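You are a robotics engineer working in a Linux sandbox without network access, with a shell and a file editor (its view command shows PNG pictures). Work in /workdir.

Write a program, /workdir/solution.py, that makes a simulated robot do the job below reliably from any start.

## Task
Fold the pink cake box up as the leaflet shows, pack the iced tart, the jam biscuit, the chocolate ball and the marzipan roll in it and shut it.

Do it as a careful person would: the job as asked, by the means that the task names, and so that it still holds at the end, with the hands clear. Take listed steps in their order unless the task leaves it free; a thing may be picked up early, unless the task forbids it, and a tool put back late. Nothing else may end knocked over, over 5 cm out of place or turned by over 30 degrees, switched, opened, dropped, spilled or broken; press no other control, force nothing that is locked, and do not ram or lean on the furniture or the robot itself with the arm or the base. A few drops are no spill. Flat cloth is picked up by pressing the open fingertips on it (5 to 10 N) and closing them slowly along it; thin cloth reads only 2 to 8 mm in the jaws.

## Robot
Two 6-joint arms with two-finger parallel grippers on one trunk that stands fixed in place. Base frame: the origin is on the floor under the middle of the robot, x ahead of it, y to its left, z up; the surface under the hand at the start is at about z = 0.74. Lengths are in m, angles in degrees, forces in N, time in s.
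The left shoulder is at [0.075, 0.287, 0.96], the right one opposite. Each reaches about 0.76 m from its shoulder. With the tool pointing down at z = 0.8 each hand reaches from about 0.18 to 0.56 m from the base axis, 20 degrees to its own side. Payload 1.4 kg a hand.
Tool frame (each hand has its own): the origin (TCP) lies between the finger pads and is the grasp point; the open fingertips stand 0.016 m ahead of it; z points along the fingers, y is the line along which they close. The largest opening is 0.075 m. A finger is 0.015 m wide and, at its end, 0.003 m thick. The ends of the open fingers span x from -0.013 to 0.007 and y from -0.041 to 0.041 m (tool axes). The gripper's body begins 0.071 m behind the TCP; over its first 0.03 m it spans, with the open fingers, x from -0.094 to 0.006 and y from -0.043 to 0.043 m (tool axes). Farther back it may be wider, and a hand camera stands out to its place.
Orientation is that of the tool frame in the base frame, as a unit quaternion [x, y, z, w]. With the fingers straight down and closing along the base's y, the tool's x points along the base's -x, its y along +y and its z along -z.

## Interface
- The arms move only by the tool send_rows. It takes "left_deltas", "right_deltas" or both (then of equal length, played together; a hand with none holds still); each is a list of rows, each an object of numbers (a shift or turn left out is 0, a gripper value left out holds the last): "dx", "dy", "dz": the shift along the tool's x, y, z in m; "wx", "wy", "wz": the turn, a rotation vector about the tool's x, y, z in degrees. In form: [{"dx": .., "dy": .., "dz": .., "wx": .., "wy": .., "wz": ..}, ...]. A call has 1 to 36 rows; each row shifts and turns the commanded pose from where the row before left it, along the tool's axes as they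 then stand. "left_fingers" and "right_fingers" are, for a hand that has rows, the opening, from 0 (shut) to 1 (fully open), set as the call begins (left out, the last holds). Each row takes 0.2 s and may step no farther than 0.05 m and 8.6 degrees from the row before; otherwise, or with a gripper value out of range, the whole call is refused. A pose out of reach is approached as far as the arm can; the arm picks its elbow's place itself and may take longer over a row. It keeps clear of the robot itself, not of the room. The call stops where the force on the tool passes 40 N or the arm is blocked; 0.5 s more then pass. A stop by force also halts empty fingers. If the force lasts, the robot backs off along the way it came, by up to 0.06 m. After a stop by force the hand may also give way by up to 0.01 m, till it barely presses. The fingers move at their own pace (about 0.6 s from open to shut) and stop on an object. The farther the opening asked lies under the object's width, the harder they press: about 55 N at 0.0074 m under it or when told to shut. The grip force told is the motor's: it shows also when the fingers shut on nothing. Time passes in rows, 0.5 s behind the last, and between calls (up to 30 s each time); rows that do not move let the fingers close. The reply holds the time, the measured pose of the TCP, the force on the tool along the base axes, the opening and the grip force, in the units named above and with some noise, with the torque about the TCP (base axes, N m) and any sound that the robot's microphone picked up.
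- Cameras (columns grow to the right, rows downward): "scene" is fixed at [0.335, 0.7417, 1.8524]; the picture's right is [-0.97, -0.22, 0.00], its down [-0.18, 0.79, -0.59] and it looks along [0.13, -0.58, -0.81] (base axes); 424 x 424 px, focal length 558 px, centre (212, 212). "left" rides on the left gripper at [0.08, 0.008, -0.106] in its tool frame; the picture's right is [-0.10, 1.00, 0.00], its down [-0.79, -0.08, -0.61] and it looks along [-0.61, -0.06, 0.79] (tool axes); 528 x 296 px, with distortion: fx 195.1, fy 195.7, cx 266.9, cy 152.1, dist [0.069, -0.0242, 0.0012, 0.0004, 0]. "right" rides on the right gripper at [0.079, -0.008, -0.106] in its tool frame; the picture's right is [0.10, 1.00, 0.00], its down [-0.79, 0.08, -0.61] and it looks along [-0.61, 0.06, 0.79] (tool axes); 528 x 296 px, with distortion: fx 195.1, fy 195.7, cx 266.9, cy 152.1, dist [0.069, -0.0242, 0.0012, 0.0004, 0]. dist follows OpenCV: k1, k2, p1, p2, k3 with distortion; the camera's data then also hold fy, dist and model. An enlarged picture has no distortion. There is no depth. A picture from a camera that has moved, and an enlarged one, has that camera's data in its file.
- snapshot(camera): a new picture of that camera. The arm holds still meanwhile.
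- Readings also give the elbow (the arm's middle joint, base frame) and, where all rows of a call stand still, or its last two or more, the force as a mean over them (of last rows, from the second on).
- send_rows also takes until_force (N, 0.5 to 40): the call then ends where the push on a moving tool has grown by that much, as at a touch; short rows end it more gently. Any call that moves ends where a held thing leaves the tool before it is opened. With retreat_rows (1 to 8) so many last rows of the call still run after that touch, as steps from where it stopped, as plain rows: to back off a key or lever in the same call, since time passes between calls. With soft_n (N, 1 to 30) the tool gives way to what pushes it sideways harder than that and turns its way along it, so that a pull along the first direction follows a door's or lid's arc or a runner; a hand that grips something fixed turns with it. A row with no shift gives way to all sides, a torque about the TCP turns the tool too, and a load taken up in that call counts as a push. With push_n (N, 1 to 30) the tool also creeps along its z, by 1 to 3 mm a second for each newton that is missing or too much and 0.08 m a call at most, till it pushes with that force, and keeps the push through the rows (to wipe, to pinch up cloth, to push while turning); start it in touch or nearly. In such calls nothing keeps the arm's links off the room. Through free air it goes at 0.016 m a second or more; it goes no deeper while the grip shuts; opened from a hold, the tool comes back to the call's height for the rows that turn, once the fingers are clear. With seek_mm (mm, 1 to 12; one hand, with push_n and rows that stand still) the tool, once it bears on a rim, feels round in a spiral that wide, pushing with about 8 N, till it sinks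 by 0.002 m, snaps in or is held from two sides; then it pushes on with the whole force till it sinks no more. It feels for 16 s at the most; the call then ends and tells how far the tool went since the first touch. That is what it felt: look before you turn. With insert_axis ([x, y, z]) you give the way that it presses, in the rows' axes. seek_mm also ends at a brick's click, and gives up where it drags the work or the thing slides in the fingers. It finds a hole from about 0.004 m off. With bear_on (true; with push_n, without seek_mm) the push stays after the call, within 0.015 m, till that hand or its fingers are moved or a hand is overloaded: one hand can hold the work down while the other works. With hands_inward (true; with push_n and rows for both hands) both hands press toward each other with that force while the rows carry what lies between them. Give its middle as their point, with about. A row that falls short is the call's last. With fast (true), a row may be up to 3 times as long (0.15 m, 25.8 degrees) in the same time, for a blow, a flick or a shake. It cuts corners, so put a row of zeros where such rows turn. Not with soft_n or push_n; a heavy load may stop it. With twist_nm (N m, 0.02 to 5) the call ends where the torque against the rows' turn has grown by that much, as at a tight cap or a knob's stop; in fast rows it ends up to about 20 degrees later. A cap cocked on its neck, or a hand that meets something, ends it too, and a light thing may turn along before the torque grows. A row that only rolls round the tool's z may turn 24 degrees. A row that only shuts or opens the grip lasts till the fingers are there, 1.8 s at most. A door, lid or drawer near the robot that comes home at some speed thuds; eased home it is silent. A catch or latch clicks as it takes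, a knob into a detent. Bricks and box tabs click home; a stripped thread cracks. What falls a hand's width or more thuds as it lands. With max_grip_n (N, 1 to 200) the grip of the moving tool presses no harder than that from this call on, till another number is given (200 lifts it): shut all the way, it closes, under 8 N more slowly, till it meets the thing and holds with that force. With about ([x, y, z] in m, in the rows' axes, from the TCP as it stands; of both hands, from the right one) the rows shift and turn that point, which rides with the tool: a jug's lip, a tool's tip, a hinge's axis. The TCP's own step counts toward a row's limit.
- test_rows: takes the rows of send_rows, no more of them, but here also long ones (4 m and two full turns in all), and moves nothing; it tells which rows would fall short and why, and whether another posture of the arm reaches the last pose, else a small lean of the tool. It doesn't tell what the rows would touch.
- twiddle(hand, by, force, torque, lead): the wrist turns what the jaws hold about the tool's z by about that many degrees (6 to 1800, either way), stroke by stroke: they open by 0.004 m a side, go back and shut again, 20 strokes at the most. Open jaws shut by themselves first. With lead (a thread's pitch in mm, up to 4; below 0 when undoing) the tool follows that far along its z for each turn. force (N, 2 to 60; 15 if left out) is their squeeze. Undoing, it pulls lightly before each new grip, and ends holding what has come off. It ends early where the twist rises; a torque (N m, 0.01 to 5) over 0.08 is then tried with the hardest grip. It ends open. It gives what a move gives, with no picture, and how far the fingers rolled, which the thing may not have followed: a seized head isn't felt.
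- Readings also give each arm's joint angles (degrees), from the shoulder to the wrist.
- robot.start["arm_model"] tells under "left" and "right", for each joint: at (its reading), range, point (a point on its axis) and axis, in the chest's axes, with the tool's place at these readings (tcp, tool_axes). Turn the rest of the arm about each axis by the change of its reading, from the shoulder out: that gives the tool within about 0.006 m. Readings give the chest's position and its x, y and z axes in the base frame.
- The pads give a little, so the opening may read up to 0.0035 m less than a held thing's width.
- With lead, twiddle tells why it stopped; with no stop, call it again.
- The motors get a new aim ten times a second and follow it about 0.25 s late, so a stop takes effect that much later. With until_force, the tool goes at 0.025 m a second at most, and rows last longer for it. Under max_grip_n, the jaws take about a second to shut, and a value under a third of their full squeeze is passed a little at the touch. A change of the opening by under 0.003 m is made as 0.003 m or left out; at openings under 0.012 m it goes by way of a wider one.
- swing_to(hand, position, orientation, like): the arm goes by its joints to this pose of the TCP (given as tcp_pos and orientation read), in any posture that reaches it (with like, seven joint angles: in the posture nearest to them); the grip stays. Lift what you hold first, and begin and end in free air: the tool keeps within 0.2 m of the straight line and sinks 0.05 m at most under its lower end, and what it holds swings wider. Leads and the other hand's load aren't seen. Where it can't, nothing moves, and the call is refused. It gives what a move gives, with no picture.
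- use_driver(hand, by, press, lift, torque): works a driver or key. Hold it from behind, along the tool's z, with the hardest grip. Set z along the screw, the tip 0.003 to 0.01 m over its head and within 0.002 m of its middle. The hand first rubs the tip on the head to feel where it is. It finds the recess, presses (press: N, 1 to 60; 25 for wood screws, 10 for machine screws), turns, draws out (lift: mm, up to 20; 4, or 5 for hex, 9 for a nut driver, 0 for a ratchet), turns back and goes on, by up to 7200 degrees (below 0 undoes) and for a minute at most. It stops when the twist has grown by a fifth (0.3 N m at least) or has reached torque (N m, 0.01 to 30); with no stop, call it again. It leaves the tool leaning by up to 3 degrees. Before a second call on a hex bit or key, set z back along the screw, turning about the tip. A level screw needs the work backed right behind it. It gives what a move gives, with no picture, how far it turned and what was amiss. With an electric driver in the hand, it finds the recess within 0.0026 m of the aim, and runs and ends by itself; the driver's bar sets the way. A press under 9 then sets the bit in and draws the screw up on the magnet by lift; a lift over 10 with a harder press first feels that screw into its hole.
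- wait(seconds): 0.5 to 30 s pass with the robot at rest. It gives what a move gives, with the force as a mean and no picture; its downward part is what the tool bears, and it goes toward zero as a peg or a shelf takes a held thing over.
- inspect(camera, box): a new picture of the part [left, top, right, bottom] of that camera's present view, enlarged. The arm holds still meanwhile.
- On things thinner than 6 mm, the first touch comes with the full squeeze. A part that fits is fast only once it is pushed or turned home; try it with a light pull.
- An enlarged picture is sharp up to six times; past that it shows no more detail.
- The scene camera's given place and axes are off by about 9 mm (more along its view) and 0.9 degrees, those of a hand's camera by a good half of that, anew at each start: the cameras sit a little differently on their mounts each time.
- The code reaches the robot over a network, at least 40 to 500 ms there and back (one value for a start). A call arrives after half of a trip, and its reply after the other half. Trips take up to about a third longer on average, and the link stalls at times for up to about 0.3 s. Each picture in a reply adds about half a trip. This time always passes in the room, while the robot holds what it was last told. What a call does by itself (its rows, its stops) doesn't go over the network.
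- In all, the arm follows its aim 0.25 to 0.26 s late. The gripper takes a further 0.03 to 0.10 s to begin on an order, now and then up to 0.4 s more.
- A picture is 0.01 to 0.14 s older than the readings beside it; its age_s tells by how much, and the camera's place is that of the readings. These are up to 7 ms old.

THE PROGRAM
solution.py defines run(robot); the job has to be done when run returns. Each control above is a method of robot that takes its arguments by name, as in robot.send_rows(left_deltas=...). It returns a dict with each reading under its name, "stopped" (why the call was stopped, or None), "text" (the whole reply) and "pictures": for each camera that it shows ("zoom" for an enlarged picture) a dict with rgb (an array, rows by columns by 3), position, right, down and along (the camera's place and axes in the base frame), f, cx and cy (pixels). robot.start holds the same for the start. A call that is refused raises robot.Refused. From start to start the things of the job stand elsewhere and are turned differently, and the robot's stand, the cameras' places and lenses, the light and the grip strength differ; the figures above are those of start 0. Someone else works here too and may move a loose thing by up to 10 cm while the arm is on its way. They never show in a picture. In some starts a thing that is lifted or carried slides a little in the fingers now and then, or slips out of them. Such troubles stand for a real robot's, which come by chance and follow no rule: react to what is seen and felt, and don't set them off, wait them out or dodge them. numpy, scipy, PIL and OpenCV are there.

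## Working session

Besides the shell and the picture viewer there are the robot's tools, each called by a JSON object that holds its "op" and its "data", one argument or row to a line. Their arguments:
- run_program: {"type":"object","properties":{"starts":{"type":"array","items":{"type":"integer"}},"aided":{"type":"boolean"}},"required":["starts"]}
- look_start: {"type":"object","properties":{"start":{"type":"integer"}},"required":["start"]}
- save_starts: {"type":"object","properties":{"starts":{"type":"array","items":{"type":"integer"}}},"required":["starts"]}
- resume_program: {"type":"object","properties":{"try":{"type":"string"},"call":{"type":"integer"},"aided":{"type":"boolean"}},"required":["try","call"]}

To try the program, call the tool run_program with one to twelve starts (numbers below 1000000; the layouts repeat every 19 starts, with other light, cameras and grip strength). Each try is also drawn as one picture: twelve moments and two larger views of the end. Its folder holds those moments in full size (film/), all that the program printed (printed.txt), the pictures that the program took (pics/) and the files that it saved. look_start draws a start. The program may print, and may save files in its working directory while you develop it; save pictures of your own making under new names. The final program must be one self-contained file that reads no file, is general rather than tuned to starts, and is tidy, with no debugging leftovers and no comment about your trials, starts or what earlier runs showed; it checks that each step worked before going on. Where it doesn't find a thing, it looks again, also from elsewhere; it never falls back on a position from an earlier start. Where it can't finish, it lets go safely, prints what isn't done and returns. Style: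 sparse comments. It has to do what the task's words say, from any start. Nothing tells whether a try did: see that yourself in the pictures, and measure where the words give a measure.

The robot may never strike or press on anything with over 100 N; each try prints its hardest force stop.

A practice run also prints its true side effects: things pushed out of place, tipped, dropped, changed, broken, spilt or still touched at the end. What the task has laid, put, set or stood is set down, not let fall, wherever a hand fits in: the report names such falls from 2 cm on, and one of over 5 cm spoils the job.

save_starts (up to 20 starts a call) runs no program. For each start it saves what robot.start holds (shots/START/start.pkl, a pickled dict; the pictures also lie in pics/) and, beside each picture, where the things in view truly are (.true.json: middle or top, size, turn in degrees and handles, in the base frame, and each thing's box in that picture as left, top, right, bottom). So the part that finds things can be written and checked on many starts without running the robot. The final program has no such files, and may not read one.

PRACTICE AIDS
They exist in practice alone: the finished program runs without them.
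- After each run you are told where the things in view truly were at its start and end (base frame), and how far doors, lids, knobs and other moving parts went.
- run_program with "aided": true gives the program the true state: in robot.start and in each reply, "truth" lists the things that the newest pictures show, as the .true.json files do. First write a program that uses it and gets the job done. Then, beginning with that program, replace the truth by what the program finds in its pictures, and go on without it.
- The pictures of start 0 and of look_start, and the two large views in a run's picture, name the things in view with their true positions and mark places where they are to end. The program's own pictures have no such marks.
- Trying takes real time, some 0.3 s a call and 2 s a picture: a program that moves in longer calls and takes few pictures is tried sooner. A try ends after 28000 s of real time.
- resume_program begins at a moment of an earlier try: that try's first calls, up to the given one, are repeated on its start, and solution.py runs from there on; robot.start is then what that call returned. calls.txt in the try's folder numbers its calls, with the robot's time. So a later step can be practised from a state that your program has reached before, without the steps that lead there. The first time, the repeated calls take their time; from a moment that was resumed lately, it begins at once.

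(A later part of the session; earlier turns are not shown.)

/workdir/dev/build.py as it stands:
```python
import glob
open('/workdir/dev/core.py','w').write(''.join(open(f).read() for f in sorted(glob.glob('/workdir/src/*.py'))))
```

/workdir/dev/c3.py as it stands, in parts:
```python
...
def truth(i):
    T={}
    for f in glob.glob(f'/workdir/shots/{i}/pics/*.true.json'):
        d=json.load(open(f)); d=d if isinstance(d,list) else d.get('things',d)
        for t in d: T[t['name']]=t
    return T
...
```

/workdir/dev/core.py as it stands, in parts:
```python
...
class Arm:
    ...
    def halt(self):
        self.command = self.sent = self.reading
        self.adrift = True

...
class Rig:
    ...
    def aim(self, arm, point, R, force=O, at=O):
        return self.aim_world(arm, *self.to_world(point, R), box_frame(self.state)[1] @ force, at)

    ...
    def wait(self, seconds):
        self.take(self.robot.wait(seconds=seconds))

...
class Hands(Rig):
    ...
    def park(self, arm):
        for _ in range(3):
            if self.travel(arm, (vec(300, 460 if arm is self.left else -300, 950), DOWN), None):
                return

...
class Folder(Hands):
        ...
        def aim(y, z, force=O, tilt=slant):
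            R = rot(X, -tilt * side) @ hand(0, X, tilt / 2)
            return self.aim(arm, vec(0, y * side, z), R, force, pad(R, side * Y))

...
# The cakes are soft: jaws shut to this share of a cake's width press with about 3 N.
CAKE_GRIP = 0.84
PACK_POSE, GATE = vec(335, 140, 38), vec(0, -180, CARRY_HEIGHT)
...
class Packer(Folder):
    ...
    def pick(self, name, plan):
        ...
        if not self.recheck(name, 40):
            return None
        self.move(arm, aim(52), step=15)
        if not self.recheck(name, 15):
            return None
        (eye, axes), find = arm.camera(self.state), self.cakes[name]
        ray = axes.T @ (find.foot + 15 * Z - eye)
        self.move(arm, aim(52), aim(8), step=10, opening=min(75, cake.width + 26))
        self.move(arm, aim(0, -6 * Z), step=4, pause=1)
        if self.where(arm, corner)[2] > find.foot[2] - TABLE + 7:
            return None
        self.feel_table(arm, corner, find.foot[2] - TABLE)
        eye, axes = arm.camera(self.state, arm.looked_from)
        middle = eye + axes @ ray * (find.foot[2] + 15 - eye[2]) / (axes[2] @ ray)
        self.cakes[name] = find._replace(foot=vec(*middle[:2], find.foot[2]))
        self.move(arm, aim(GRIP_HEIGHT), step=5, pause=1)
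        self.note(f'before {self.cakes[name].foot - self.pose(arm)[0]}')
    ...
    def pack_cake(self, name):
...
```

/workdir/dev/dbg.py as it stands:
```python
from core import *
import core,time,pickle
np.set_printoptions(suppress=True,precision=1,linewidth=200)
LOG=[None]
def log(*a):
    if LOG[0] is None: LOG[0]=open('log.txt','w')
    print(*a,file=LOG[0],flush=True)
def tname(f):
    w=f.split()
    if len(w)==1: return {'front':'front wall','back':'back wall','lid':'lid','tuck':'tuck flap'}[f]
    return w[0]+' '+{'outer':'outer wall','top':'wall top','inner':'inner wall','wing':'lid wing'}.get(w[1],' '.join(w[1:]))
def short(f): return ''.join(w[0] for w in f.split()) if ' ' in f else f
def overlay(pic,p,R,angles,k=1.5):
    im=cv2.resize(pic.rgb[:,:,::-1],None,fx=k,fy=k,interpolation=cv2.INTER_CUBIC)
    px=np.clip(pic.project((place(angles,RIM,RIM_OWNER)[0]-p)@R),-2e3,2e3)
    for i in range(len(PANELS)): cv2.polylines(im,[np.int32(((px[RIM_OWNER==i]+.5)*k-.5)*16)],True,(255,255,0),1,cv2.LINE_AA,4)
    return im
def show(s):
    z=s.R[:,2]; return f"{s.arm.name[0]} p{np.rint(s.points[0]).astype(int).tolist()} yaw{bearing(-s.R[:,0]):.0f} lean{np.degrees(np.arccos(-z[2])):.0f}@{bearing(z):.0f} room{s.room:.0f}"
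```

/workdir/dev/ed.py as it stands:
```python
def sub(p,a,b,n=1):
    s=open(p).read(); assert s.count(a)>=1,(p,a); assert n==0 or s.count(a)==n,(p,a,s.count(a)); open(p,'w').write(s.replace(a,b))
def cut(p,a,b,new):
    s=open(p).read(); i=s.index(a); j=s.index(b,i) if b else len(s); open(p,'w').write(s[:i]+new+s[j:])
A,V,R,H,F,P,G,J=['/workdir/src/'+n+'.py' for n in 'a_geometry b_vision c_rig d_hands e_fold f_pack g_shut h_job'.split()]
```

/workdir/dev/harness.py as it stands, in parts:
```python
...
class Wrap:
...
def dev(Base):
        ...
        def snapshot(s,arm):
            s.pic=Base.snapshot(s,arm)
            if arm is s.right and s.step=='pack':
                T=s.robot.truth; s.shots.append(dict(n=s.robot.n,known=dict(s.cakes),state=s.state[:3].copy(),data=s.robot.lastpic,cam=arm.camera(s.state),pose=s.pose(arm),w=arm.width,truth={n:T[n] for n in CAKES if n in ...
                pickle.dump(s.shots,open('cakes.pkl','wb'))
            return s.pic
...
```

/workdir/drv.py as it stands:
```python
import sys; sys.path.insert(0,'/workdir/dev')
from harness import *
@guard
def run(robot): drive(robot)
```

{"op": "run_program", "data": {
  "starts": [70671,60036],
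  "aided": true
}}

```text
start 70671: the program ran to its end; ended at 264 s after 156 calls; force stops 0; side effects: none; picture: runs/125_start70671/film.png
truly, at the start (base frame, m): pink cake box middle [0.304, 0.107, 0.741], turned -93.0 degrees; iced tart middle [0.414, -0.267, 0.756], turned 144.0 degrees; pink cake box inside top [0.308, 0.107, 0.742], turned -93.0 degrees; jam biscuit middle [0.336, -0.211, 0.756], turned 144.0 degrees; chocolate ball middle [0.484, -0.17, 0.759], turned 144.0 degrees; marzipan roll middle [0.406, -0.114, 0.756], turned 150.0 degrees; cake sheet middle [0.41, -0.191, 0.744], turned 144.0 degrees; pink cake box right inner wall middle [0.296, -0.066, 0.741], turned to 0.0 degrees (shut 90.0, open 0.0); pink cake box front wall middle [0.22, 0.112, 0.741], turned to 0.0 degrees (shut 90.0, open 0.0); pink cake box right front ear middle [0.216, -0.002, 0.741], turned to -0.0 degrees (shut 90.0, open 0.0); pink cake box right outer wall middle [0.298, -0.009, 0.741], turned to -0.0 degrees (shut 90.0, open 0.0); pink cake box right wall top middle [0.297, -0.038, 0.741], turned to 0.0 degrees (shut 90.0, open 0.0); pink cake box right back ear middle [0.381, -0.01, 0.741], turned to 0.0 degrees (shut 90.0, open 0.0); pink cake box back wall middle [0.388, 0.103, 0.741], turned to -0.0 degrees (shut 90.0, open 0.0); pink cake box left front ear middle [0.227, 0.225, 0.741], turned to -0.0 degrees (shut 90.0, open 0.0); pink cake box left outer wall middle [0.31, 0.224, 0.741], turned to -0.0 degrees (shut 90.0, open 0.0)
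truly, at the end (base frame, m): pink cake box middle [0.304, 0.107, 0.741], turned -93.0 degrees; iced tart middle [0.414, -0.267, 0.756], turned 144.0 degrees; pink cake box inside top [0.308, 0.107, 0.742], turned -93.0 degrees; jam biscuit middle [0.336, -0.211, 0.756], turned 144.0 degrees; chocolate ball middle [0.484, -0.17, 0.759], turned 144.0 degrees; marzipan roll middle [0.406, -0.114, 0.756], turned 150.0 degrees; cake sheet middle [0.41, -0.191, 0.744], turned 144.0 degrees; pink cake box right inner wall middle [0.296, -0.066, 0.741], turned to 0.0 degrees (shut 90.0, open 0.0); pink cake box front wall middle [0.22, 0.112, 0.741], turned to 0.0 degrees (shut 90.0, open 0.0); pink cake box right front ear middle [0.216, -0.002, 0.741], turned to -0.0 degrees (shut 90.0, open 0.0); pink cake box right outer wall middle [0.298, -0.009, 0.741], turned to -0.0 degrees (shut 90.0, open 0.0); pink cake box right wall top middle [0.297, -0.038, 0.741], turned to 0.0 degrees (shut 90.0, open 0.0); pink cake box right back ear middle [0.381, -0.01, 0.741], turned to 0.0 degrees (shut 90.0, open 0.0); pink cake box back wall middle [0.388, 0.103, 0.741], turned to -0.0 degrees (shut 90.0, open 0.0); pink cake box left front ear middle [0.227, 0.225, 0.741], turned to -0.0 degrees (shut 90.0, open 0.0); pink cake box left outer wall middle [0.31, 0.224, 0.741], turned to -0.0 degrees (shut 90.0, open 0.0)
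truly, parts that move: pink cake box right inner wall turns from 90 (shut) to 0 (open) degrees: 0 at the start, 0 to 0 on the way, 0 at the end; pink cake box front wall turns from 90 (shut) to 0 (open) degrees: 0 at the start, 0 to 0 on the way, 0 at the end; pink cake box right front ear turns from 90 (shut) to 0 (open) degrees: -0 at the start, -0 to -0 on the way, -0 at the end; pink cake box right outer wall turns from 90 (shut) to 0 (open) degrees: -0 at the start, -0 to -0 on the way, -0 at the end; pink cake box right wall top turns from 90 (shut) to 0 (open) degrees: 0 at the start, 0 to 0 on the way, 0 at the end; pink cake box right back ear turns from 90 (shut) to 0 (open) degrees: 0 at the start, 0 to 0 on the way, 0 at the end; pink cake box back wall turns from 90 (shut) to 0 (open) degrees: -0 at the start, -0 to -0 on the way, -0 at the end; pink cake box left front ear turns from 90 (shut) to 0 (open) degrees: -0 at the start, -0 to -0 on the way, -0 at the end
plain52 [ 0.6  0.5  0.4  0.3  0.2  0.1  0.  -0.1 -0.2 -0.3  0.6  0.5]
plain30 [ 0.6  0.5  0.4  0.3  0.2  0.1  0.  -0.1 -0.2 -0.3  0.6  0.5]
plain26 [ 0.6  0.5  0.4  0.3  0.2  0.1  0.  -0.1 -0.2 -0.3  0.6  0.5]
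lim3 [-0.4  0.5  0.4  0.3 -0.8  0.1  0.  -0.1 -0.2 -1.3 -0.4 -0.5]
lim3 30 [-1.4 -1.5 -1.6 -1.7 -1.8 -1.9  1.   0.9  0.8  0.7  0.6  0.5]

start 60036: the program ran to its end; ended at 272 s after 156 calls; force stops 0; side effects: none; picture: runs/125_start60036/film.png
truly, at the start (base frame, m): pink cake box middle [0.35, 0.167, 0.741], turned -110.0 degrees; iced tart middle [0.341, -0.169, 0.756], turned -36.0 degrees; pink cake box inside top [0.354, 0.166, 0.742], turned -110.0 degrees; jam biscuit middle [0.419, -0.226, 0.756], turned -36.0 degrees; chocolate ball middle [0.271, -0.266, 0.759], turned -36.0 degrees; marzipan roll middle [0.348, -0.323, 0.756], turned -30.0 degrees; pink cake box right front ear middle [0.234, 0.087, 0.741], turned to -0.0 degrees (shut 90.0, open 0.0); pink cake box right outer wall middle [0.311, 0.057, 0.741], turned to -0.0 degrees (shut 90.0, open 0.0); pink cake box right wall top middle [0.302, 0.03, 0.741], turned to 0.0 degrees (shut 90.0, open 0.0); pink cake box right inner wall middle [0.292, 0.004, 0.741], turned to 0.0 degrees (shut 90.0, open 0.0); cake sheet middle [0.345, -0.246, 0.744], turned -36.0 degrees; pink cake box front wall middle [0.271, 0.195, 0.741], turned to 0.0 degrees (shut 90.0, open 0.0); pink cake box right back ear middle [0.39, 0.032, 0.741], turned to 0.0 degrees (shut 90.0, open 0.0); pink cake box back wall middle [0.43, 0.139, 0.741], turned to -0.0 degrees (shut 90.0, open 0.0); pink cake box right lid wing middle [0.477, 0.014, 0.741], turned to 0.0 degrees (shut 90.0, open 0.0); pink cake box left front ear middle [0.311, 0.302, 0.741], turned to -0.0 degrees (shut 90.0, open 0.0)
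truly, at the end (base frame, m): pink cake box middle [0.35, 0.167, 0.741], turned -110.0 degrees; iced tart middle [0.341, -0.169, 0.756], turned -36.0 degrees; pink cake box inside top [0.354, 0.166, 0.742], turned -110.0 degrees; jam biscuit middle [0.419, -0.226, 0.756], turned -36.0 degrees; chocolate ball middle [0.271, -0.266, 0.759], turned -36.0 degrees; marzipan roll middle [0.348, -0.323, 0.756], turned -30.0 degrees; pink cake box right front ear middle [0.234, 0.087, 0.741], turned to -0.0 degrees (shut 90.0, open 0.0); pink cake box right outer wall middle [0.311, 0.057, 0.741], turned to -0.0 degrees (shut 90.0, open 0.0); pink cake box right wall top middle [0.302, 0.03, 0.741], turned to 0.0 degrees (shut 90.0, open 0.0); pink cake box right inner wall middle [0.292, 0.004, 0.741], turned to 0.0 degrees (shut 90.0, open 0.0); cake sheet middle [0.345, -0.246, 0.744], turned -36.0 degrees; pink cake box front wall middle [0.271, 0.195, 0.741], turned to 0.0 degrees (shut 90.0, open 0.0); pink cake box right back ear middle [0.39, 0.032, 0.741], turned to 0.0 degrees (shut 90.0, open 0.0); pink cake box back wall middle [0.43, 0.139, 0.741], turned to -0.0 degrees (shut 90.0, open 0.0); pink cake box right lid wing middle [0.477, 0.014, 0.741], turned to 0.0 degrees (shut 90.0, open 0.0); pink cake box left front ear middle [0.311, 0.302, 0.741], turned to -0.0 degrees (shut 90.0, open 0.0)
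truly, parts that move: pink cake box right front ear turns from 90 (shut) to 0 (open) degrees: -0 at the start, -0 to -0 on the way, -0 at the end; pink cake box right outer wall turns from 90 (shut) to 0 (open) degrees: -0 at the start, -0 to -0 on the way, -0 at the end; pink cake box right wall top turns from 90 (shut) to 0 (open) degrees: 0 at the start, 0 to 0 on the way, 0 at the end; pink cake box right inner wall turns from 90 (shut) to 0 (open) degrees: 0 at the start, 0 to 0 on the way, 0 at the end; pink cake box front wall turns from 90 (shut) to 0 (open) degrees: 0 at the start, 0 to 0 on the way, 0 at the end; pink cake box right back ear turns from 90 (shut) to 0 (open) degrees: 0 at the start, 0 to 0 on the way, 0 at the end; pink cake box back wall turns from 90 (shut) to 0 (open) degrees: -0 at the start, -0 to -0 on the way, -0 at the end; pink cake box right lid wing turns from 90 (shut) to 0 (open) degrees: 0 at the start, 0 to 0 on the way, 0 at the end
plain52 [ 0.6  0.5  0.4  0.3  0.2  0.1  0.  -0.1 -0.2 -0.3  0.4  0.3]
plain30 [ 0.6  0.5  0.4  0.3  0.2  0.1  0.  -0.1 -0.2 -0.3  0.4  0.3]
plain26 [ 0.6  0.5  0.4  0.3  0.2  0.1  0.  -0.1 -0.2 -0.3  0.4  0.3]
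lim3 [-0.4 -0.5  0.4 -0.7 -0.8  0.1 -1.  -1.1 -1.2 -1.3 -1.4 -1.5]
lim3 30 [-0.4 -1.6 -1.7 -0.7 -1.9  0.9  0.8 -1.1  0.6  0.5  0.4  0.3]
```

```bash
cd /workdir && python3 - <<'E'
import sys
sys.path.insert(0,'dev')
from ed import *
sub(P,"CAKE_GRIP = 0.84","CAKE_GRIP = 0.85")
sub(P,"aim(0, -6 * Z), step=4","aim(-3, -6 * Z), step=4")
E
python3 dev/build.py; sed -n '/^def borrow/,$p' dev/harness.py | cut -c1-250; cat > solution.py <<'E'
import sys; sys.path.insert(0,'/workdir/dev')
from harness import *
@guard
def run(robot):
    g=dev(Closer)(robot,'/workdir/runs/124_start60036/ck_pack.pkl'); g.shots=[]; g.step='pack'; g.robot.n=0
    g.wait(0.5)
    for a in g.arms: a.halt()
    g.cakes,g.packed={},[]
    g.pack_cake('iced tart'); g.park(g.right); g.snapshot(g.right); log(g.robot.truth['iced tart'])
E
```

```text
def borrow(robot,ck):
    """a job with the calibration of another run on the same start, and the box as it truly is"""
    g=dev(Closer)(robot,ck); g.shots=[]; r=g.robot; r.n=0; g.wait(0.5)
    for a in g.arms: a.halt(); a.drag=0*a.drag; a.sag=0*a.sag; a.adrift=False
    for c in('scene','left','right'): r.snapshot(camera=c)
    b=r.truth['pink cake box']; g.state[BOX]=b['centre'][0]*1e3,b['centre'][1]*1e3,wrap(b['yaw']+90); g.loosen(4,2)
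    for f in FLAPS:
        if tname(f) in r.truth: g.expect(f,r.truth[tname(f)]['now'],2)
    return g
```

{"op": "resume_program", "data": {
  "try": "119_start60036",
  "call": 406,
  "aided": true
}}

```text
start 60036: the program ran to its end; ended at 834 s after 30 calls; force stops 0; side effects: none; picture: runs/126_start60036/film.png
truly, at the start (base frame, m): pink cake box middle [0.35, 0.167, 0.741], turned -110.0 degrees; iced tart middle [0.341, -0.169, 0.756], turned -36.0 degrees; pink cake box inside top [0.354, 0.166, 0.742], turned -110.0 degrees; jam biscuit middle [0.419, -0.226, 0.756], turned -36.0 degrees; chocolate ball middle [0.271, -0.266, 0.759], turned -36.0 degrees; marzipan roll middle [0.348, -0.323, 0.756], turned -30.0 degrees; pink cake box right front ear middle [0.234, 0.087, 0.741], turned to -0.0 degrees (shut 90.0, open 0.0); pink cake box right outer wall middle [0.311, 0.057, 0.741], turned to -0.0 degrees (shut 90.0, open 0.0); pink cake box right wall top middle [0.302, 0.03, 0.741], turned to 0.0 degrees (shut 90.0, open 0.0); pink cake box right inner wall middle [0.292, 0.004, 0.741], turned to 0.0 degrees (shut 90.0, open 0.0); cake sheet middle [0.345, -0.246, 0.744], turned -36.0 degrees; pink cake box front wall middle [0.271, 0.195, 0.741], turned to 0.0 degrees (shut 90.0, open 0.0); pink cake box right back ear middle [0.39, 0.032, 0.741], turned to 0.0 degrees (shut 90.0, open 0.0); pink cake box back wall middle [0.43, 0.139, 0.741], turned to -0.0 degrees (shut 90.0, open 0.0); pink cake box right lid wing middle [0.477, 0.014, 0.741], turned to 0.0 degrees (shut 90.0, open 0.0); pink cake box left front ear middle [0.311, 0.302, 0.741], turned to -0.0 degrees (shut 90.0, open 0.0)
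truly, at the end (base frame, m): pink cake box middle [0.338, 0.146, 0.741], turned -50.0 degrees; iced tart middle [0.38, 0.136, 0.754], turned -97.0 degrees; pink cake box inside top [0.341, 0.148, 0.742], turned -50.0 degrees; jam biscuit middle [0.419, -0.225, 0.756], turned -36.0 degrees; chocolate ball middle [0.271, -0.266, 0.759], turned -36.0 degrees; marzipan roll middle [0.348, -0.323, 0.756], turned -30.0 degrees; pink cake box left lid wing middle [0.347, 0.286, 0.839], turned to 6.1 degrees (shut 90.0, open 0.0); cake sheet middle [0.345, -0.246, 0.744], turned -36.0 degrees; pink cake box tuck flap middle [0.454, 0.243, 0.895], turned to 0.2 degrees (shut 90.0, open 0.0); pink cake box left wall top middle [0.281, 0.214, 0.793], turned to 88.9 degrees (shut 90.0, open 0.0); pink cake box lid middle [0.412, 0.209, 0.836], turned to -42.0 degrees (shut 90.0, open 0.0); pink cake box left outer wall middle [0.279, 0.216, 0.767], turned to 89.5 degrees (shut 90.0, open 0.0); pink cake box back wall middle [0.383, 0.184, 0.767], turned to 89.8 degrees (shut 90.0, open 0.0); pink cake box right lid wing middle [0.479, 0.132, 0.837], turned to 0.4 degrees (shut 90.0, open 0.0); pink cake box front wall middle [0.293, 0.108, 0.767], turned to 89.2 degrees (shut 90.0, open 0.0); pink cake box right wall top middle [0.395, 0.078, 0.793], turned to 88.7 degrees (shut 90.0, open 0.0)
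truly, parts that move: pink cake box right front ear turns from 90 (shut) to 0 (open) degrees: -0 at the start, -0 to 89.5 on the way, 89.5 at the end; pink cake box right outer wall turns from 90 (shut) to 0 (open) degrees: -0 at the start, -0 to 89.5 on the way, 89.5 at the end; pink cake box right wall top turns from 90 (shut) to 0 (open) degrees: 0 at the start, 0 to 88.7 on the way, 88.7 at the end; pink cake box right inner wall turns from 90 (shut) to 0 (open) degrees: 0 at the start, 0 to 91.7 on the way, 91.7 at the end; pink cake box front wall turns from 90 (shut) to 0 (open) degrees: 0 at the start, 0 to 89.2 on the way, 89.2 at the end; pink cake box right back ear turns from 90 (shut) to 0 (open) degrees: 0 at the start, 0 to 89.5 on the way, 89.5 at the end; pink cake box back wall turns from 90 (shut) to 0 (open) degrees: -0 at the start, -0 to 89.8 on the way, 89.8 at the end; pink cake box right lid wing turns from 90 (shut) to 0 (open) degrees: 0 at the start, 0 to 0.4 on the way, 0.4 at the end
```

```bash
cd /workdir && cat runs/126_*/log.txt | grep -v "look#" | cut -d'|' -f1 | cut -c1-170 | head -40
```

```text
5 787s iced tart plan [12. 24. 50. 40.] 
7 797s saw 0.92 [-1.5  5.2  0. ] None 
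9 799s saw 0.92 [-0.8 -0.7  0. ] None 
11 804s touch -4.6 
12 808s before [-2.4 -3.1 -8. ] 
13 810s offset 4.0 -0.2 -8.0 
14 810s grip [6.9 0.  5.7] 3.4 N r [   7.7 -163.7    8. ] f [ 1.1  0.3 -1.9] w46.3/3 
24 822s down r [ 26.9 -34.4   0.7] f [-0.6 -0.1  0.2] w46.0/3 
28 828s saw 0.90 [0. 0. 0.] None 
{'name': 'iced tart', 'centre': [0.38, 0.136, 0.754], 'size': [0.054, 0.054, 0.025], 'yaw': -97.0, 'tilt': 0, 'foot_top_z': [0.742, 0.767]}
```

```bash
cd /workdir && rm -rf bak/src_127; cp -r src bak/src_127; cp drv.py solution.py; cat sm.sh; python3 -c "print([(s,s%19) for s in (70537,70671,72019,72154,72228,72340,72441,72566,72653,72788,72851,72970)])"
```

```text
#!/bin/bash
# short summary of the runs with a number
for d in /workdir/runs/$1_*; do echo "=== $(basename $d): $(grep '== ck' $d/log.txt | tail -1) $(grep -h FAILED $d/printed.txt)"; grep -e '  #' -e 'ok=False' -e 'Failure' -e 'Error' -e 'iced  ' -e RETRY -e '  F ' $d/log.txt | grep -v -e 'click' -e 'raise ' -e 'held thing left' | cut -c1-${2:-170} | head -${3:-8}; grep ' end l' $d/log.txt | cut -d'|' -f2-; done
[(70537, 9), (70671, 10), (72019, 9), (72154, 11), (72228, 9), (72340, 7), (72441, 13), (72566, 5), (72653, 16), (72788, 18), (72851, 5), (72970, 10)]
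```

{"op": "run_program", "data": {
  "starts": [70537,70671,72019,72154,72228,72340,72441,72566,72653,72788,72851,72970],
  "aided": true
}}

```text
start 70537: the program ran to its end; ended at 943 s after 626 calls; force stops 0; side effects: none; picture: runs/127_start70537/film.png
truly, at the start (base frame, m): pink cake box middle [0.344, 0.248, 0.741], turned -80.0 degrees; iced tart middle [0.216, -0.127, 0.756], turned 2.0 degrees; pink cake box inside top [0.348, 0.248, 0.742], turned -80.0 degrees; jam biscuit middle [0.312, -0.123, 0.756], turned 2.0 degrees; chocolate ball middle [0.221, -0.247, 0.759], turned 2.0 degrees; marzipan roll middle [0.317, -0.243, 0.756], turned 8.0 degrees; cake sheet middle [0.266, -0.185, 0.744], turned 2.0 degrees; pink cake box right front ear middle [0.281, 0.121, 0.741], turned to -0.0 degrees (shut 90.0, open 0.0); pink cake box right outer wall middle [0.363, 0.132, 0.741], turned to -0.0 degrees (shut 90.0, open 0.0); pink cake box right wall top middle [0.368, 0.104, 0.741], turned to 0.0 degrees (shut 90.0, open 0.0); pink cake box right inner wall middle [0.373, 0.077, 0.741], turned to 0.0 degrees (shut 90.0, open 0.0); pink cake box front wall middle [0.261, 0.234, 0.741], turned to 0.0 degrees (shut 90.0, open 0.0); pink cake box right back ear middle [0.445, 0.149, 0.741], turned to 0.0 degrees (shut 90.0, open 0.0); pink cake box back wall middle [0.427, 0.262, 0.741], turned to -0.0 degrees (shut 90.0, open 0.0); pink cake box right lid wing middle [0.529, 0.176, 0.741], turned to 0.0 degrees (shut 90.0, open 0.0); pink cake box left front ear middle [0.243, 0.346, 0.741], turned to -0.0 degrees (shut 90.0, open 0.0)
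truly, at the end (base frame, m): cake sheet middle [0.266, -0.185, 0.744], turned 2.0 degrees; pink cake box left wall top middle [0.378, 0.213, 0.793], turned to 89.5 degrees (shut 90.0, open 0.0); pink cake box left outer wall middle [0.377, 0.215, 0.767], turned to 89.5 degrees (shut 90.0, open 0.0); pink cake box lid middle [0.418, 0.133, 0.791], turned to 90.7 degrees (shut 90.0, open 0.0); pink cake box tuck flap middle [0.369, 0.109, 0.766], turned to 95.1 degrees (shut 90.0, open 0.0); pink cake box front wall middle [0.365, 0.107, 0.767], turned to 89.1 degrees (shut 90.0, open 0.0); pink cake box right wall top middle [0.458, 0.054, 0.793], turned to 88.2 degrees (shut 90.0, open 0.0); pink cake box right outer wall middle [0.459, 0.052, 0.767], turned to 89.5 degrees (shut 90.0, open 0.0); pink cake box right inner wall middle [0.456, 0.056, 0.768], turned to 91.0 degrees (shut 90.0, open 0.0); pink cake box right lid wing middle [0.452, 0.06, 0.772], turned to 95.7 degrees (shut 90.0, open 0.0)
truly, parts that move: pink cake box right front ear turns from 90 (shut) to 0 (open) degrees: -0 at the start, -9.9 to 149.2 on the way, 89.5 at the end; pink cake box right outer wall turns from 90 (shut) to 0 (open) degrees: -0 at the start, -0 to 90.5 on the way, 89.5 at the end; pink cake box right wall top turns from 90 (shut) to 0 (open) degrees: 0 at the start, -0.2 to 100.6 on the way, 88.2 at the end; pink cake box right inner wall turns from 90 (shut) to 0 (open) degrees: 0 at the start, -0.1 to 107.4 on the way, 91 at the end; pink cake box front wall turns from 90 (shut) to 0 (open) degrees: 0 at the start, 0 to 145.6 on the way, 89.1 at the end; pink cake box right back ear turns from 90 (shut) to 0 (open) degrees: 0 at the start, -13.2 to 147.9 on the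 way, 89.5 at the end; pink cake box back wall turns from 90 (shut) to 0 (open) degrees: -0 at the start, -0.3 to 144.1 on the way, 91.5 at the end; pink cake box right lid wing turns from 90 (shut) to 0 (open) degrees: 0 at the start, 0 to 162.3 on the way, 95.7 at the end

start 70671: the program ran to its end; ended at 1375 s after 782 calls; force stops 0; side effects: cakebox cave broken; picture: runs/127_start70671/film.png
truly, at the start (base frame, m): pink cake box middle [0.304, 0.107, 0.741], turned -93.0 degrees; iced tart middle [0.414, -0.267, 0.756], turned 144.0 degrees; pink cake box inside top [0.308, 0.107, 0.742], turned -93.0 degrees; jam biscuit middle [0.336, -0.211, 0.756], turned 144.0 degrees; chocolate ball middle [0.484, -0.17, 0.759], turned 144.0 degrees; marzipan roll middle [0.406, -0.114, 0.756], turned 150.0 degrees; cake sheet middle [0.41, -0.191, 0.744], turned 144.0 degrees; pink cake box right inner wall middle [0.296, -0.066, 0.741], turned to 0.0 degrees (shut 90.0, open 0.0); pink cake box front wall middle [0.22, 0.112, 0.741], turned to 0.0 degrees (shut 90.0, open 0.0); pink cake box right front ear middle [0.216, -0.002, 0.741], turned to -0.0 degrees (shut 90.0, open 0.0); pink cake box right outer wall middle [0.298, -0.009, 0.741], turned to -0.0 degrees (shut 90.0, open 0.0); pink cake box right wall top middle [0.297, -0.038, 0.741], turned to 0.0 degrees (shut 90.0, open 0.0); pink cake box right back ear middle [0.381, -0.01, 0.741], turned to 0.0 degrees (shut 90.0, open 0.0); pink cake box back wall middle [0.388, 0.103, 0.741], turned to -0.0 degrees (shut 90.0, open 0.0); pink cake box left front ear middle [0.227, 0.225, 0.741], turned to -0.0 degrees (shut 90.0, open 0.0); pink cake box left outer wall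 middle [0.31, 0.224, 0.741], turned to -0.0 degrees (shut 90.0, open 0.0)
truly, at the end (base frame, m): pink cake box middle [0.418, 0.154, 0.741], turned -63.0 degrees; jam biscuit middle [0.385, 0.172, 0.754], turned 124.0 degrees; chocolate ball middle [0.421, 0.211, 0.757], turned 131.0 degrees; marzipan roll middle [0.415, 0.11, 0.754], turned -153.0 degrees; cake sheet middle [0.411, -0.191, 0.744], turned 144.0 degrees; pink cake box left wall top middle [0.377, 0.233, 0.793], turned to 89.3 degrees (shut 90.0, open 0.0); pink cake box left outer wall middle [0.376, 0.235, 0.767], turned to 89.5 degrees (shut 90.0, open 0.0); pink cake box lid middle [0.418, 0.154, 0.791], turned to 90.6 degrees (shut 90.0, open 0.0); pink cake box back wall middle [0.469, 0.181, 0.767], turned to 91.5 degrees (shut 90.0, open 0.0); pink cake box tuck flap middle [0.368, 0.129, 0.766], turned to 92.1 degrees (shut 90.0, open 0.0); pink cake box front wall middle [0.366, 0.127, 0.767], turned to 89.1 degrees (shut 90.0, open 0.0); pink cake box right wall top middle [0.459, 0.076, 0.793], turned to 87.5 degrees (shut 90.0, open 0.0)
truly, parts that move: pink cake box right inner wall turns from 90 (shut) to 0 (open) degrees: 0 at the start, -0.3 to 106 on the way, 91.7 at the end; pink cake box front wall turns from 90 (shut) to 0 (open) degrees: 0 at the start, 0 to 145.9 on the way, 89.1 at the end; pink cake box right front ear turns from 90 (shut) to 0 (open) degrees: -0 at the start, -1.2 to 149 on the way, 89.5 at the end; pink cake box right outer wall turns from 90 (shut) to 0 (open) degrees: -0 at the start, -0.1 to 90.5 on the way, 89.5 at the end; pink cake box right wall top turns from 90 (shut) to 0 (open) degrees: 0 at the start, -0.4 to 100.6 on the way, 87.5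 at the end; pink cake box right back ear turns from 90 (shut) to 0 (open) degrees: 0 at the start, -12.8 to 150.5 on the way, 89.5 at the end; pink cake box back wall turns from 90 (shut) to 0 (open) degrees: -0 at the start, -0.3 to 143.9 on the way, 91.5 at the end; pink cake box left front ear turns from 90 (shut) to 0 (open) degrees: -0 at the start, -10.5 to 151.2 on the way, 89.5 at the end
Once more, as the left side does not come off the table.
Once more, as the box is not where it was.

start 72019: the program ran to its end; ended at 929 s after 616 calls; force stops 0; side effects: none; picture: runs/127_start72019/film.png
truly, at the start (base frame, m): pink cake box middle [0.344, 0.248, 0.741], turned -80.0 degrees; iced tart middle [0.216, -0.127, 0.756], turned 2.0 degrees; pink cake box inside top [0.348, 0.248, 0.742], turned -80.0 degrees; jam biscuit middle [0.312, -0.123, 0.756], turned 2.0 degrees; chocolate ball middle [0.221, -0.247, 0.759], turned 2.0 degrees; marzipan roll middle [0.317, -0.243, 0.756], turned 8.0 degrees; cake sheet middle [0.266, -0.185, 0.744], turned 2.0 degrees; pink cake box right front ear middle [0.281, 0.121, 0.741], turned to -0.0 degrees (shut 90.0, open 0.0); pink cake box right wall top middle [0.368, 0.104, 0.741], turned to 0.0 degrees (shut 90.0, open 0.0); pink cake box right outer wall middle [0.363, 0.132, 0.741], turned to -0.0 degrees (shut 90.0, open 0.0); pink cake box right inner wall middle [0.373, 0.077, 0.741], turned to 0.0 degrees (shut 90.0, open 0.0); pink cake box front wall middle [0.261, 0.234, 0.741], turned to 0.0 degrees (shut 90.0, open 0.0); pink cake box right back ear middle [0.445, 0.149, 0.741], turned to 0.0 degrees (shut 90.0, open 0.0); pink cake box back wall middle [0.427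, 0.262, 0.741], turned to -0.0 degrees (shut 90.0, open 0.0); pink cake box left front ear middle [0.243, 0.346, 0.741], turned to -0.0 degrees (shut 90.0, open 0.0); pink cake box left outer wall middle [0.324, 0.363, 0.741], turned to -0.0 degrees (shut 90.0, open 0.0)
truly, at the end (base frame, m): cake sheet middle [0.266, -0.185, 0.744], turned 2.0 degrees; pink cake box left wall top middle [0.388, 0.217, 0.793], turned to 91.6 degrees (shut 90.0, open 0.0); pink cake box left outer wall middle [0.387, 0.219, 0.767], turned to 89.5 degrees (shut 90.0, open 0.0); pink cake box left inner wall middle [0.389, 0.214, 0.767], turned to 87.6 degrees (shut 90.0, open 0.0); pink cake box left lid wing middle [0.389, 0.211, 0.771], turned to 88.8 degrees (shut 90.0, open 0.0); pink cake box lid middle [0.428, 0.138, 0.791], turned to 90.7 degrees (shut 90.0, open 0.0); pink cake box tuck flap middle [0.379, 0.113, 0.766], turned to 94.2 degrees (shut 90.0, open 0.0); pink cake box front wall middle [0.375, 0.111, 0.767], turned to 89.1 degrees (shut 90.0, open 0.0); pink cake box right wall top middle [0.468, 0.059, 0.793], turned to 89.3 degrees (shut 90.0, open 0.0); pink cake box right outer wall middle [0.469, 0.057, 0.767], turned to 89.5 degrees (shut 90.0, open 0.0); pink cake box right lid wing middle [0.464, 0.063, 0.771], turned to 88.8 degrees (shut 90.0, open 0.0); pink cake box right inner wall middle [0.467, 0.061, 0.768], turned to 89.9 degrees (shut 90.0, open 0.0)
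truly, parts that move: pink cake box right front ear turns from 90 (shut) to 0 (open) degrees: -0 at the start, -8.5 to 151.5 on the way, 89.5 at the end; pink cake box right wall top turns from 90 (shut) to 0 (open) degrees: 0 at the start, -0.1 to 103.6 on the way, 89.3 at the end; pink cake box right outer wall turns from 90 (shut) to 0 (open) degrees: -0 at the start, -0 to 90.5 on the way, 89.5 at the end; pink cake box right inner wall turns from 90 (shut) to 0 (open) degrees: 0 at the start, 0 to 106.7 on the way, 89.9 at the end; pink cake box front wall turns from 90 (shut) to 0 (open) degrees: 0 at the start, 0 to 144.8 on the way, 89.1 at the end; pink cake box right back ear turns from 90 (shut) to 0 (open) degrees: 0 at the start, -0.4 to 151.5 on the way, 89.5 at the end; pink cake box back wall turns from 90 (shut) to 0 (open) degrees: -0 at the start, -0.2 to 137.1 on the way, 91.5 at the end; pink cake box left front ear turns from 90 (shut) to 0 (open) degrees: -0 at the start, -8.5 to 146.2 on the way, 89.5 at the end

start 72154: the program ran to its end; ended at 961 s after 612 calls; force stops 0; side effects: none; picture: runs/127_start72154/film.png
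truly, at the start (base frame, m): pink cake box middle [0.336, 0.183, 0.741], turned -122.0 degrees; iced tart middle [0.547, -0.304, 0.756], turned -168.0 degrees; pink cake box inside top [0.339, 0.181, 0.742], turned -122.0 degrees; jam biscuit middle [0.453, -0.323, 0.756], turned -168.0 degrees; chocolate ball middle [0.522, -0.186, 0.759], turned -168.0 degrees; marzipan roll middle [0.428, -0.206, 0.756], turned -162.0 degrees; pink cake box right back ear middle [0.346, 0.042, 0.741], turned to 0.0 degrees (shut 90.0, open 0.0); pink cake box right outer wall middle [0.274, 0.084, 0.741], turned to -0.0 degrees (shut 90.0, open 0.0); pink cake box right wall top middle [0.259, 0.06, 0.741], turned to 0.0 degrees (shut 90.0, open 0.0); pink cake box right inner wall middle [0.244, 0.036, 0.741], turned to 0.0 degrees (shut 90.0, open 0.0); pink cake box back wall middle [0.407, 0.138, 0.741], turned to -0.0 degrees (shut 90.0, open 0.0); pink cake box right front ear middle [0.205, 0.13, 0.741], turned to -0.0 degrees (shut 90.0, open 0.0); pink cake box right lid wing middle [0.426, 0.007, 0.741], turned to 0.0 degrees (shut 90.0, open 0.0); pink cake box front wall middle [0.264, 0.228, 0.741], turned to 0.0 degrees (shut 90.0, open 0.0); pink cake box lid middle [0.478, 0.094, 0.741], turned to -0.0 degrees (shut 90.0, open 0.0); pink cake box left back ear middle [0.466, 0.236, 0.741], turned to 0.0 degrees (shut 90.0, open 0.0)
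truly, at the end (base frame, m): cake sheet middle [0.488, -0.255, 0.744], turned -168.0 degrees; pink cake box left wall top middle [0.377, 0.214, 0.793], turned to 90.0 degrees (shut 90.0, open 0.0); pink cake box left outer wall middle [0.376, 0.216, 0.767], turned to 89.5 degrees (shut 90.0, open 0.0); pink cake box left inner wall middle [0.378, 0.211, 0.767], turned to 89.2 degrees (shut 90.0, open 0.0); pink cake box left lid wing middle [0.378, 0.208, 0.771], turned to 88.8 degrees (shut 90.0, open 0.0); pink cake box lid middle [0.416, 0.134, 0.791], turned to 90.8 degrees (shut 90.0, open 0.0); pink cake box tuck flap middle [0.368, 0.111, 0.766], turned to 97.7 degrees (shut 90.0, open 0.0); pink cake box front wall middle [0.363, 0.108, 0.767], turned to 89.2 degrees (shut 90.0, open 0.0); pink cake box right wall top middle [0.455, 0.055, 0.793], turned to 88.2 degrees (shut 90.0, open 0.0); pink cake box right outer wall middle [0.456, 0.052, 0.767], turned to 89.5 degrees (shut 90.0, open 0.0); pink cake box right lid wing middle [0.45, 0.061, 0.771], turned to 94.5 degrees (shut 90.0, open 0.0); pink cake box right inner wall middle [0.454, 0.057, 0.768], turned to 91.0 degrees (shut 90.0, open 0.0)
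truly, parts that move: pink cake box right back ear turns from 90 (shut) to 0 (open) degrees: 0 at the start, -4.4 to 149.8 on the way, 89.5 at the end; pink cake box right outer wall turns from 90 (shut) to 0 (open) degrees: -0 at the start, -0 to 90.4 on the way, 89.5 at the end; pink cake box right wall top turns from 90 (shut) to 0 (open) degrees: 0 at the start, 0 to 100.5 on the way, 88.2 at the end; pink cake box right inner wall turns from 90 (shut) to 0 (open) degrees: 0 at the start, 0 to 106.7 on the way, 91 at the end; pink cake box back wall turns from 90 (shut) to 0 (open) degrees: -0 at the start, -0.3 to 139.7 on the way, 91.5 at the end; pink cake box right front ear turns from 90 (shut) to 0 (open) degrees: -0 at the start, -8.3 to 151.9 on the way, 89.5 at the end; pink cake box right lid wing turns from 90 (shut) to 0 (open) degrees: 0 at the start, -0.5 to 160.5 on the way, 94.5 at the end; pink cake box front wall turns from 90 (shut) to 0 (open) degrees: 0 at the start, 0 to 144.8 on the way, 89.2 at the end

start 72228: the program ran to its end; ended at 1054 s after 651 calls; force stops 1, the hardest at 40 N; side effects: cakebox tart was dropped, not set down; iced tart was let fall 6 cm into its place; picture: runs/127_start72228/film.png
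truly, at the start (base frame, m): pink cake box middle [0.344, 0.248, 0.741], turned -80.0 degrees; iced tart middle [0.216, -0.127, 0.756], turned 2.0 degrees; pink cake box inside top [0.348, 0.248, 0.742], turned -80.0 degrees; jam biscuit middle [0.312, -0.123, 0.756], turned 2.0 degrees; chocolate ball middle [0.221, -0.247, 0.759], turned 2.0 degrees; marzipan roll middle [0.317, -0.243, 0.756], turned 8.0 degrees; cake sheet middle [0.266, -0.185, 0.744], turned 2.0 degrees; pink cake box right front ear middle [0.281, 0.121, 0.741], turned to -0.0 degrees (shut 90.0, open 0.0); pink cake box right outer wall middle [0.363, 0.132, 0.741], turned to -0.0 degrees (shut 90.0, open 0.0); pink cake box right wall top middle [0.368, 0.104, 0.741], turned to 0.0 degrees (shut 90.0, open 0.0); pink cake box right inner wall middle [0.373, 0.077, 0.741], turned to 0.0 degrees (shut 90.0, open 0.0); pink cake box front wall middle [0.261, 0.234, 0.741], turned to 0.0 degrees (shut 90.0, open 0.0); pink cake box right back ear middle [0.445, 0.149, 0.741], turned to 0.0 degrees (shut 90.0, open 0.0); pink cake box back wall middle [0.427, 0.262, 0.741], turned to -0.0 degrees (shut 90.0, open 0.0); pink cake box right lid wing middle [0.529, 0.176, 0.741], turned to 0.0 degrees (shut 90.0, open 0.0); pink cake box left front ear middle [0.243, 0.346, 0.741], turned to -0.0 degrees (shut 90.0, open 0.0)
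truly, at the end (base frame, m): cake sheet middle [0.266, -0.185, 0.744], turned 2.0 degrees; pink cake box left wall top middle [0.389, 0.222, 0.793], turned to 90.2 degrees (shut 90.0, open 0.0); pink cake box left outer wall middle [0.388, 0.224, 0.767], turned to 89.5 degrees (shut 90.0, open 0.0); pink cake box left inner wall middle [0.39, 0.219, 0.767], turned to 89.0 degrees (shut 90.0, open 0.0); pink cake box left lid wing middle [0.39, 0.216, 0.772], turned to 88.8 degrees (shut 90.0, open 0.0); pink cake box lid middle [0.43, 0.143, 0.791], turned to 90.6 degrees (shut 90.0, open 0.0); pink cake box tuck flap middle [0.382, 0.117, 0.766], turned to 92.7 degrees (shut 90.0, open 0.0); pink cake box front wall middle [0.378, 0.116, 0.767], turned to 89.1 degrees (shut 90.0, open 0.0); pink cake box right wall top middle [0.472, 0.065, 0.793], turned to 85.8 degrees (shut 90.0, open 0.0)
truly, parts that move: pink cake box right front ear turns from 90 (shut) to 0 (open) degrees: -0 at the start, -12.7 to 143.3 on the way, 89.5 at the end; pink cake box right outer wall turns from 90 (shut) to 0 (open) degrees: -0 at the start, -0 to 90 on the way, 89.5 at the end; pink cake box right wall top turns from 90 (shut) to 0 (open) degrees: 0 at the start, -0.3 to 100.6 on the way, 85.8 at the end; pink cake box right inner wall turns from 90 (shut) to 0 (open) degrees: 0 at the start, -0.2 to 106.9 on the way, 93.3 at the end; pink cake box front wall turns from 90 (shut) to 0 (open) degrees: 0 at the start, 0 to 146.9 on the way, 89.1 at the end; pink cake box right back ear turns from 90 (shut) to 0 (open) degrees: 0 at the start, -20.2 to 152 on the way, 89.5 at the end; pink cake box back wall turns from 90 (shut) to 0 (open) degrees: -0 at the start, -0.2 to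 146.2 on the way, 91.5 at the end; pink cake box right lid wing turns from 90 (shut) to 0 (open) degrees: 0 at the start, -1.2 to 154.1 on the way, 90.8 at the end

start 72340: the program ran to its end; ended at 1050 s after 646 calls; force stops 0; side effects: none; picture: runs/127_start72340/film.png
truly, at the start (base frame, m): pink cake box middle [0.316, 0.155, 0.741], turned -111.0 degrees; iced tart middle [0.373, -0.206, 0.756], turned -88.0 degrees; pink cake box inside top [0.32, 0.153, 0.742], turned -111.0 degrees; jam biscuit middle [0.376, -0.302, 0.756], turned -88.0 degrees; chocolate ball middle [0.253, -0.209, 0.759], turned -88.0 degrees; marzipan roll middle [0.256, -0.305, 0.756], turned -82.0 degrees; pink cake box right outer wall middle [0.273, 0.046, 0.741], turned to -0.0 degrees (shut 90.0, open 0.0); pink cake box right wall top middle [0.263, 0.019, 0.741], turned to 0.0 degrees (shut 90.0, open 0.0); cake sheet middle [0.314, -0.255, 0.744], turned -88.0 degrees; pink cake box right inner wall middle [0.253, -0.007, 0.741], turned to 0.0 degrees (shut 90.0, open 0.0); pink cake box right back ear middle [0.351, 0.018, 0.741], turned to 0.0 degrees (shut 90.0, open 0.0); pink cake box right front ear middle [0.197, 0.079, 0.741], turned to -0.0 degrees (shut 90.0, open 0.0); pink cake box back wall middle [0.395, 0.124, 0.741], turned to -0.0 degrees (shut 90.0, open 0.0); pink cake box front wall middle [0.238, 0.185, 0.741], turned to 0.0 degrees (shut 90.0, open 0.0); pink cake box right lid wing middle [0.437, -0.003, 0.741], turned to 0.0 degrees (shut 90.0, open 0.0); pink cake box lid middle [0.472, 0.093, 0.741], turned to -0.0 degrees (shut 90.0, open 0.0)
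truly, at the end (base frame, m): cake sheet middle [0.314, -0.255, 0.744], turned -88.0 degrees; pink cake box left wall top middle [0.388, 0.208, 0.793], turned to 90.5 degrees (shut 90.0, open 0.0); pink cake box left outer wall middle [0.387, 0.21, 0.767], turned to 89.5 degrees (shut 90.0, open 0.0); pink cake box left lid wing middle [0.388, 0.202, 0.772], turned to 88.8 degrees (shut 90.0, open 0.0); pink cake box lid middle [0.423, 0.126, 0.791], turned to 90.6 degrees (shut 90.0, open 0.0); pink cake box tuck flap middle [0.372, 0.104, 0.766], turned to 93.0 degrees (shut 90.0, open 0.0); pink cake box front wall middle [0.369, 0.103, 0.767], turned to 89.1 degrees (shut 90.0, open 0.0); pink cake box right wall top middle [0.458, 0.045, 0.793], turned to 88.8 degrees (shut 90.0, open 0.0); pink cake box right outer wall middle [0.459, 0.043, 0.767], turned to 89.5 degrees (shut 90.0, open 0.0); pink cake box right lid wing middle [0.454, 0.051, 0.772], turned to 94.5 degrees (shut 90.0, open 0.0); pink cake box right inner wall middle [0.457, 0.048, 0.768], turned to 90.4 degrees (shut 90.0, open 0.0)
truly, parts that move: pink cake box right outer wall turns from 90 (shut) to 0 (open) degrees: -0 at the start, -0.1 to 90.5 on the way, 89.5 at the end; pink cake box right wall top turns from 90 (shut) to 0 (open) degrees: 0 at the start, 0 to 103.6 on the way, 88.8 at the end; pink cake box right inner wall turns from 90 (shut) to 0 (open) degrees: 0 at the start, 0 to 105.7 on the way, 90.4 at the end; pink cake box right back ear turns from 90 (shut) to 0 (open) degrees: 0 at the start, 0 to 154 on the way, 89.5 at the end; pink cake box right front ear turns from 90 (shut) to 0 (open) degrees: -0 at the start, -8.6 to 151.7 on the way, 89.5 at the end; pink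 cake box back wall turns from 90 (shut) to 0 (open) degrees: -0 at the start, -0.3 to 134.6 on the way, 91.5 at the end; pink cake box front wall turns from 90 (shut) to 0 (open) degrees: 0 at the start, 0 to 144.9 on the way, 89.1 at the end; pink cake box right lid wing turns from 90 (shut) to 0 (open) degrees: 0 at the start, 0 to 160.2 on the way, 94.5 at the end

start 72441: the program ran to its end; ended at 1307 s after 753 calls; force stops 1, the hardest at 40 N; side effects: cakebox ball broken; picture: runs/127_start72441/film.png
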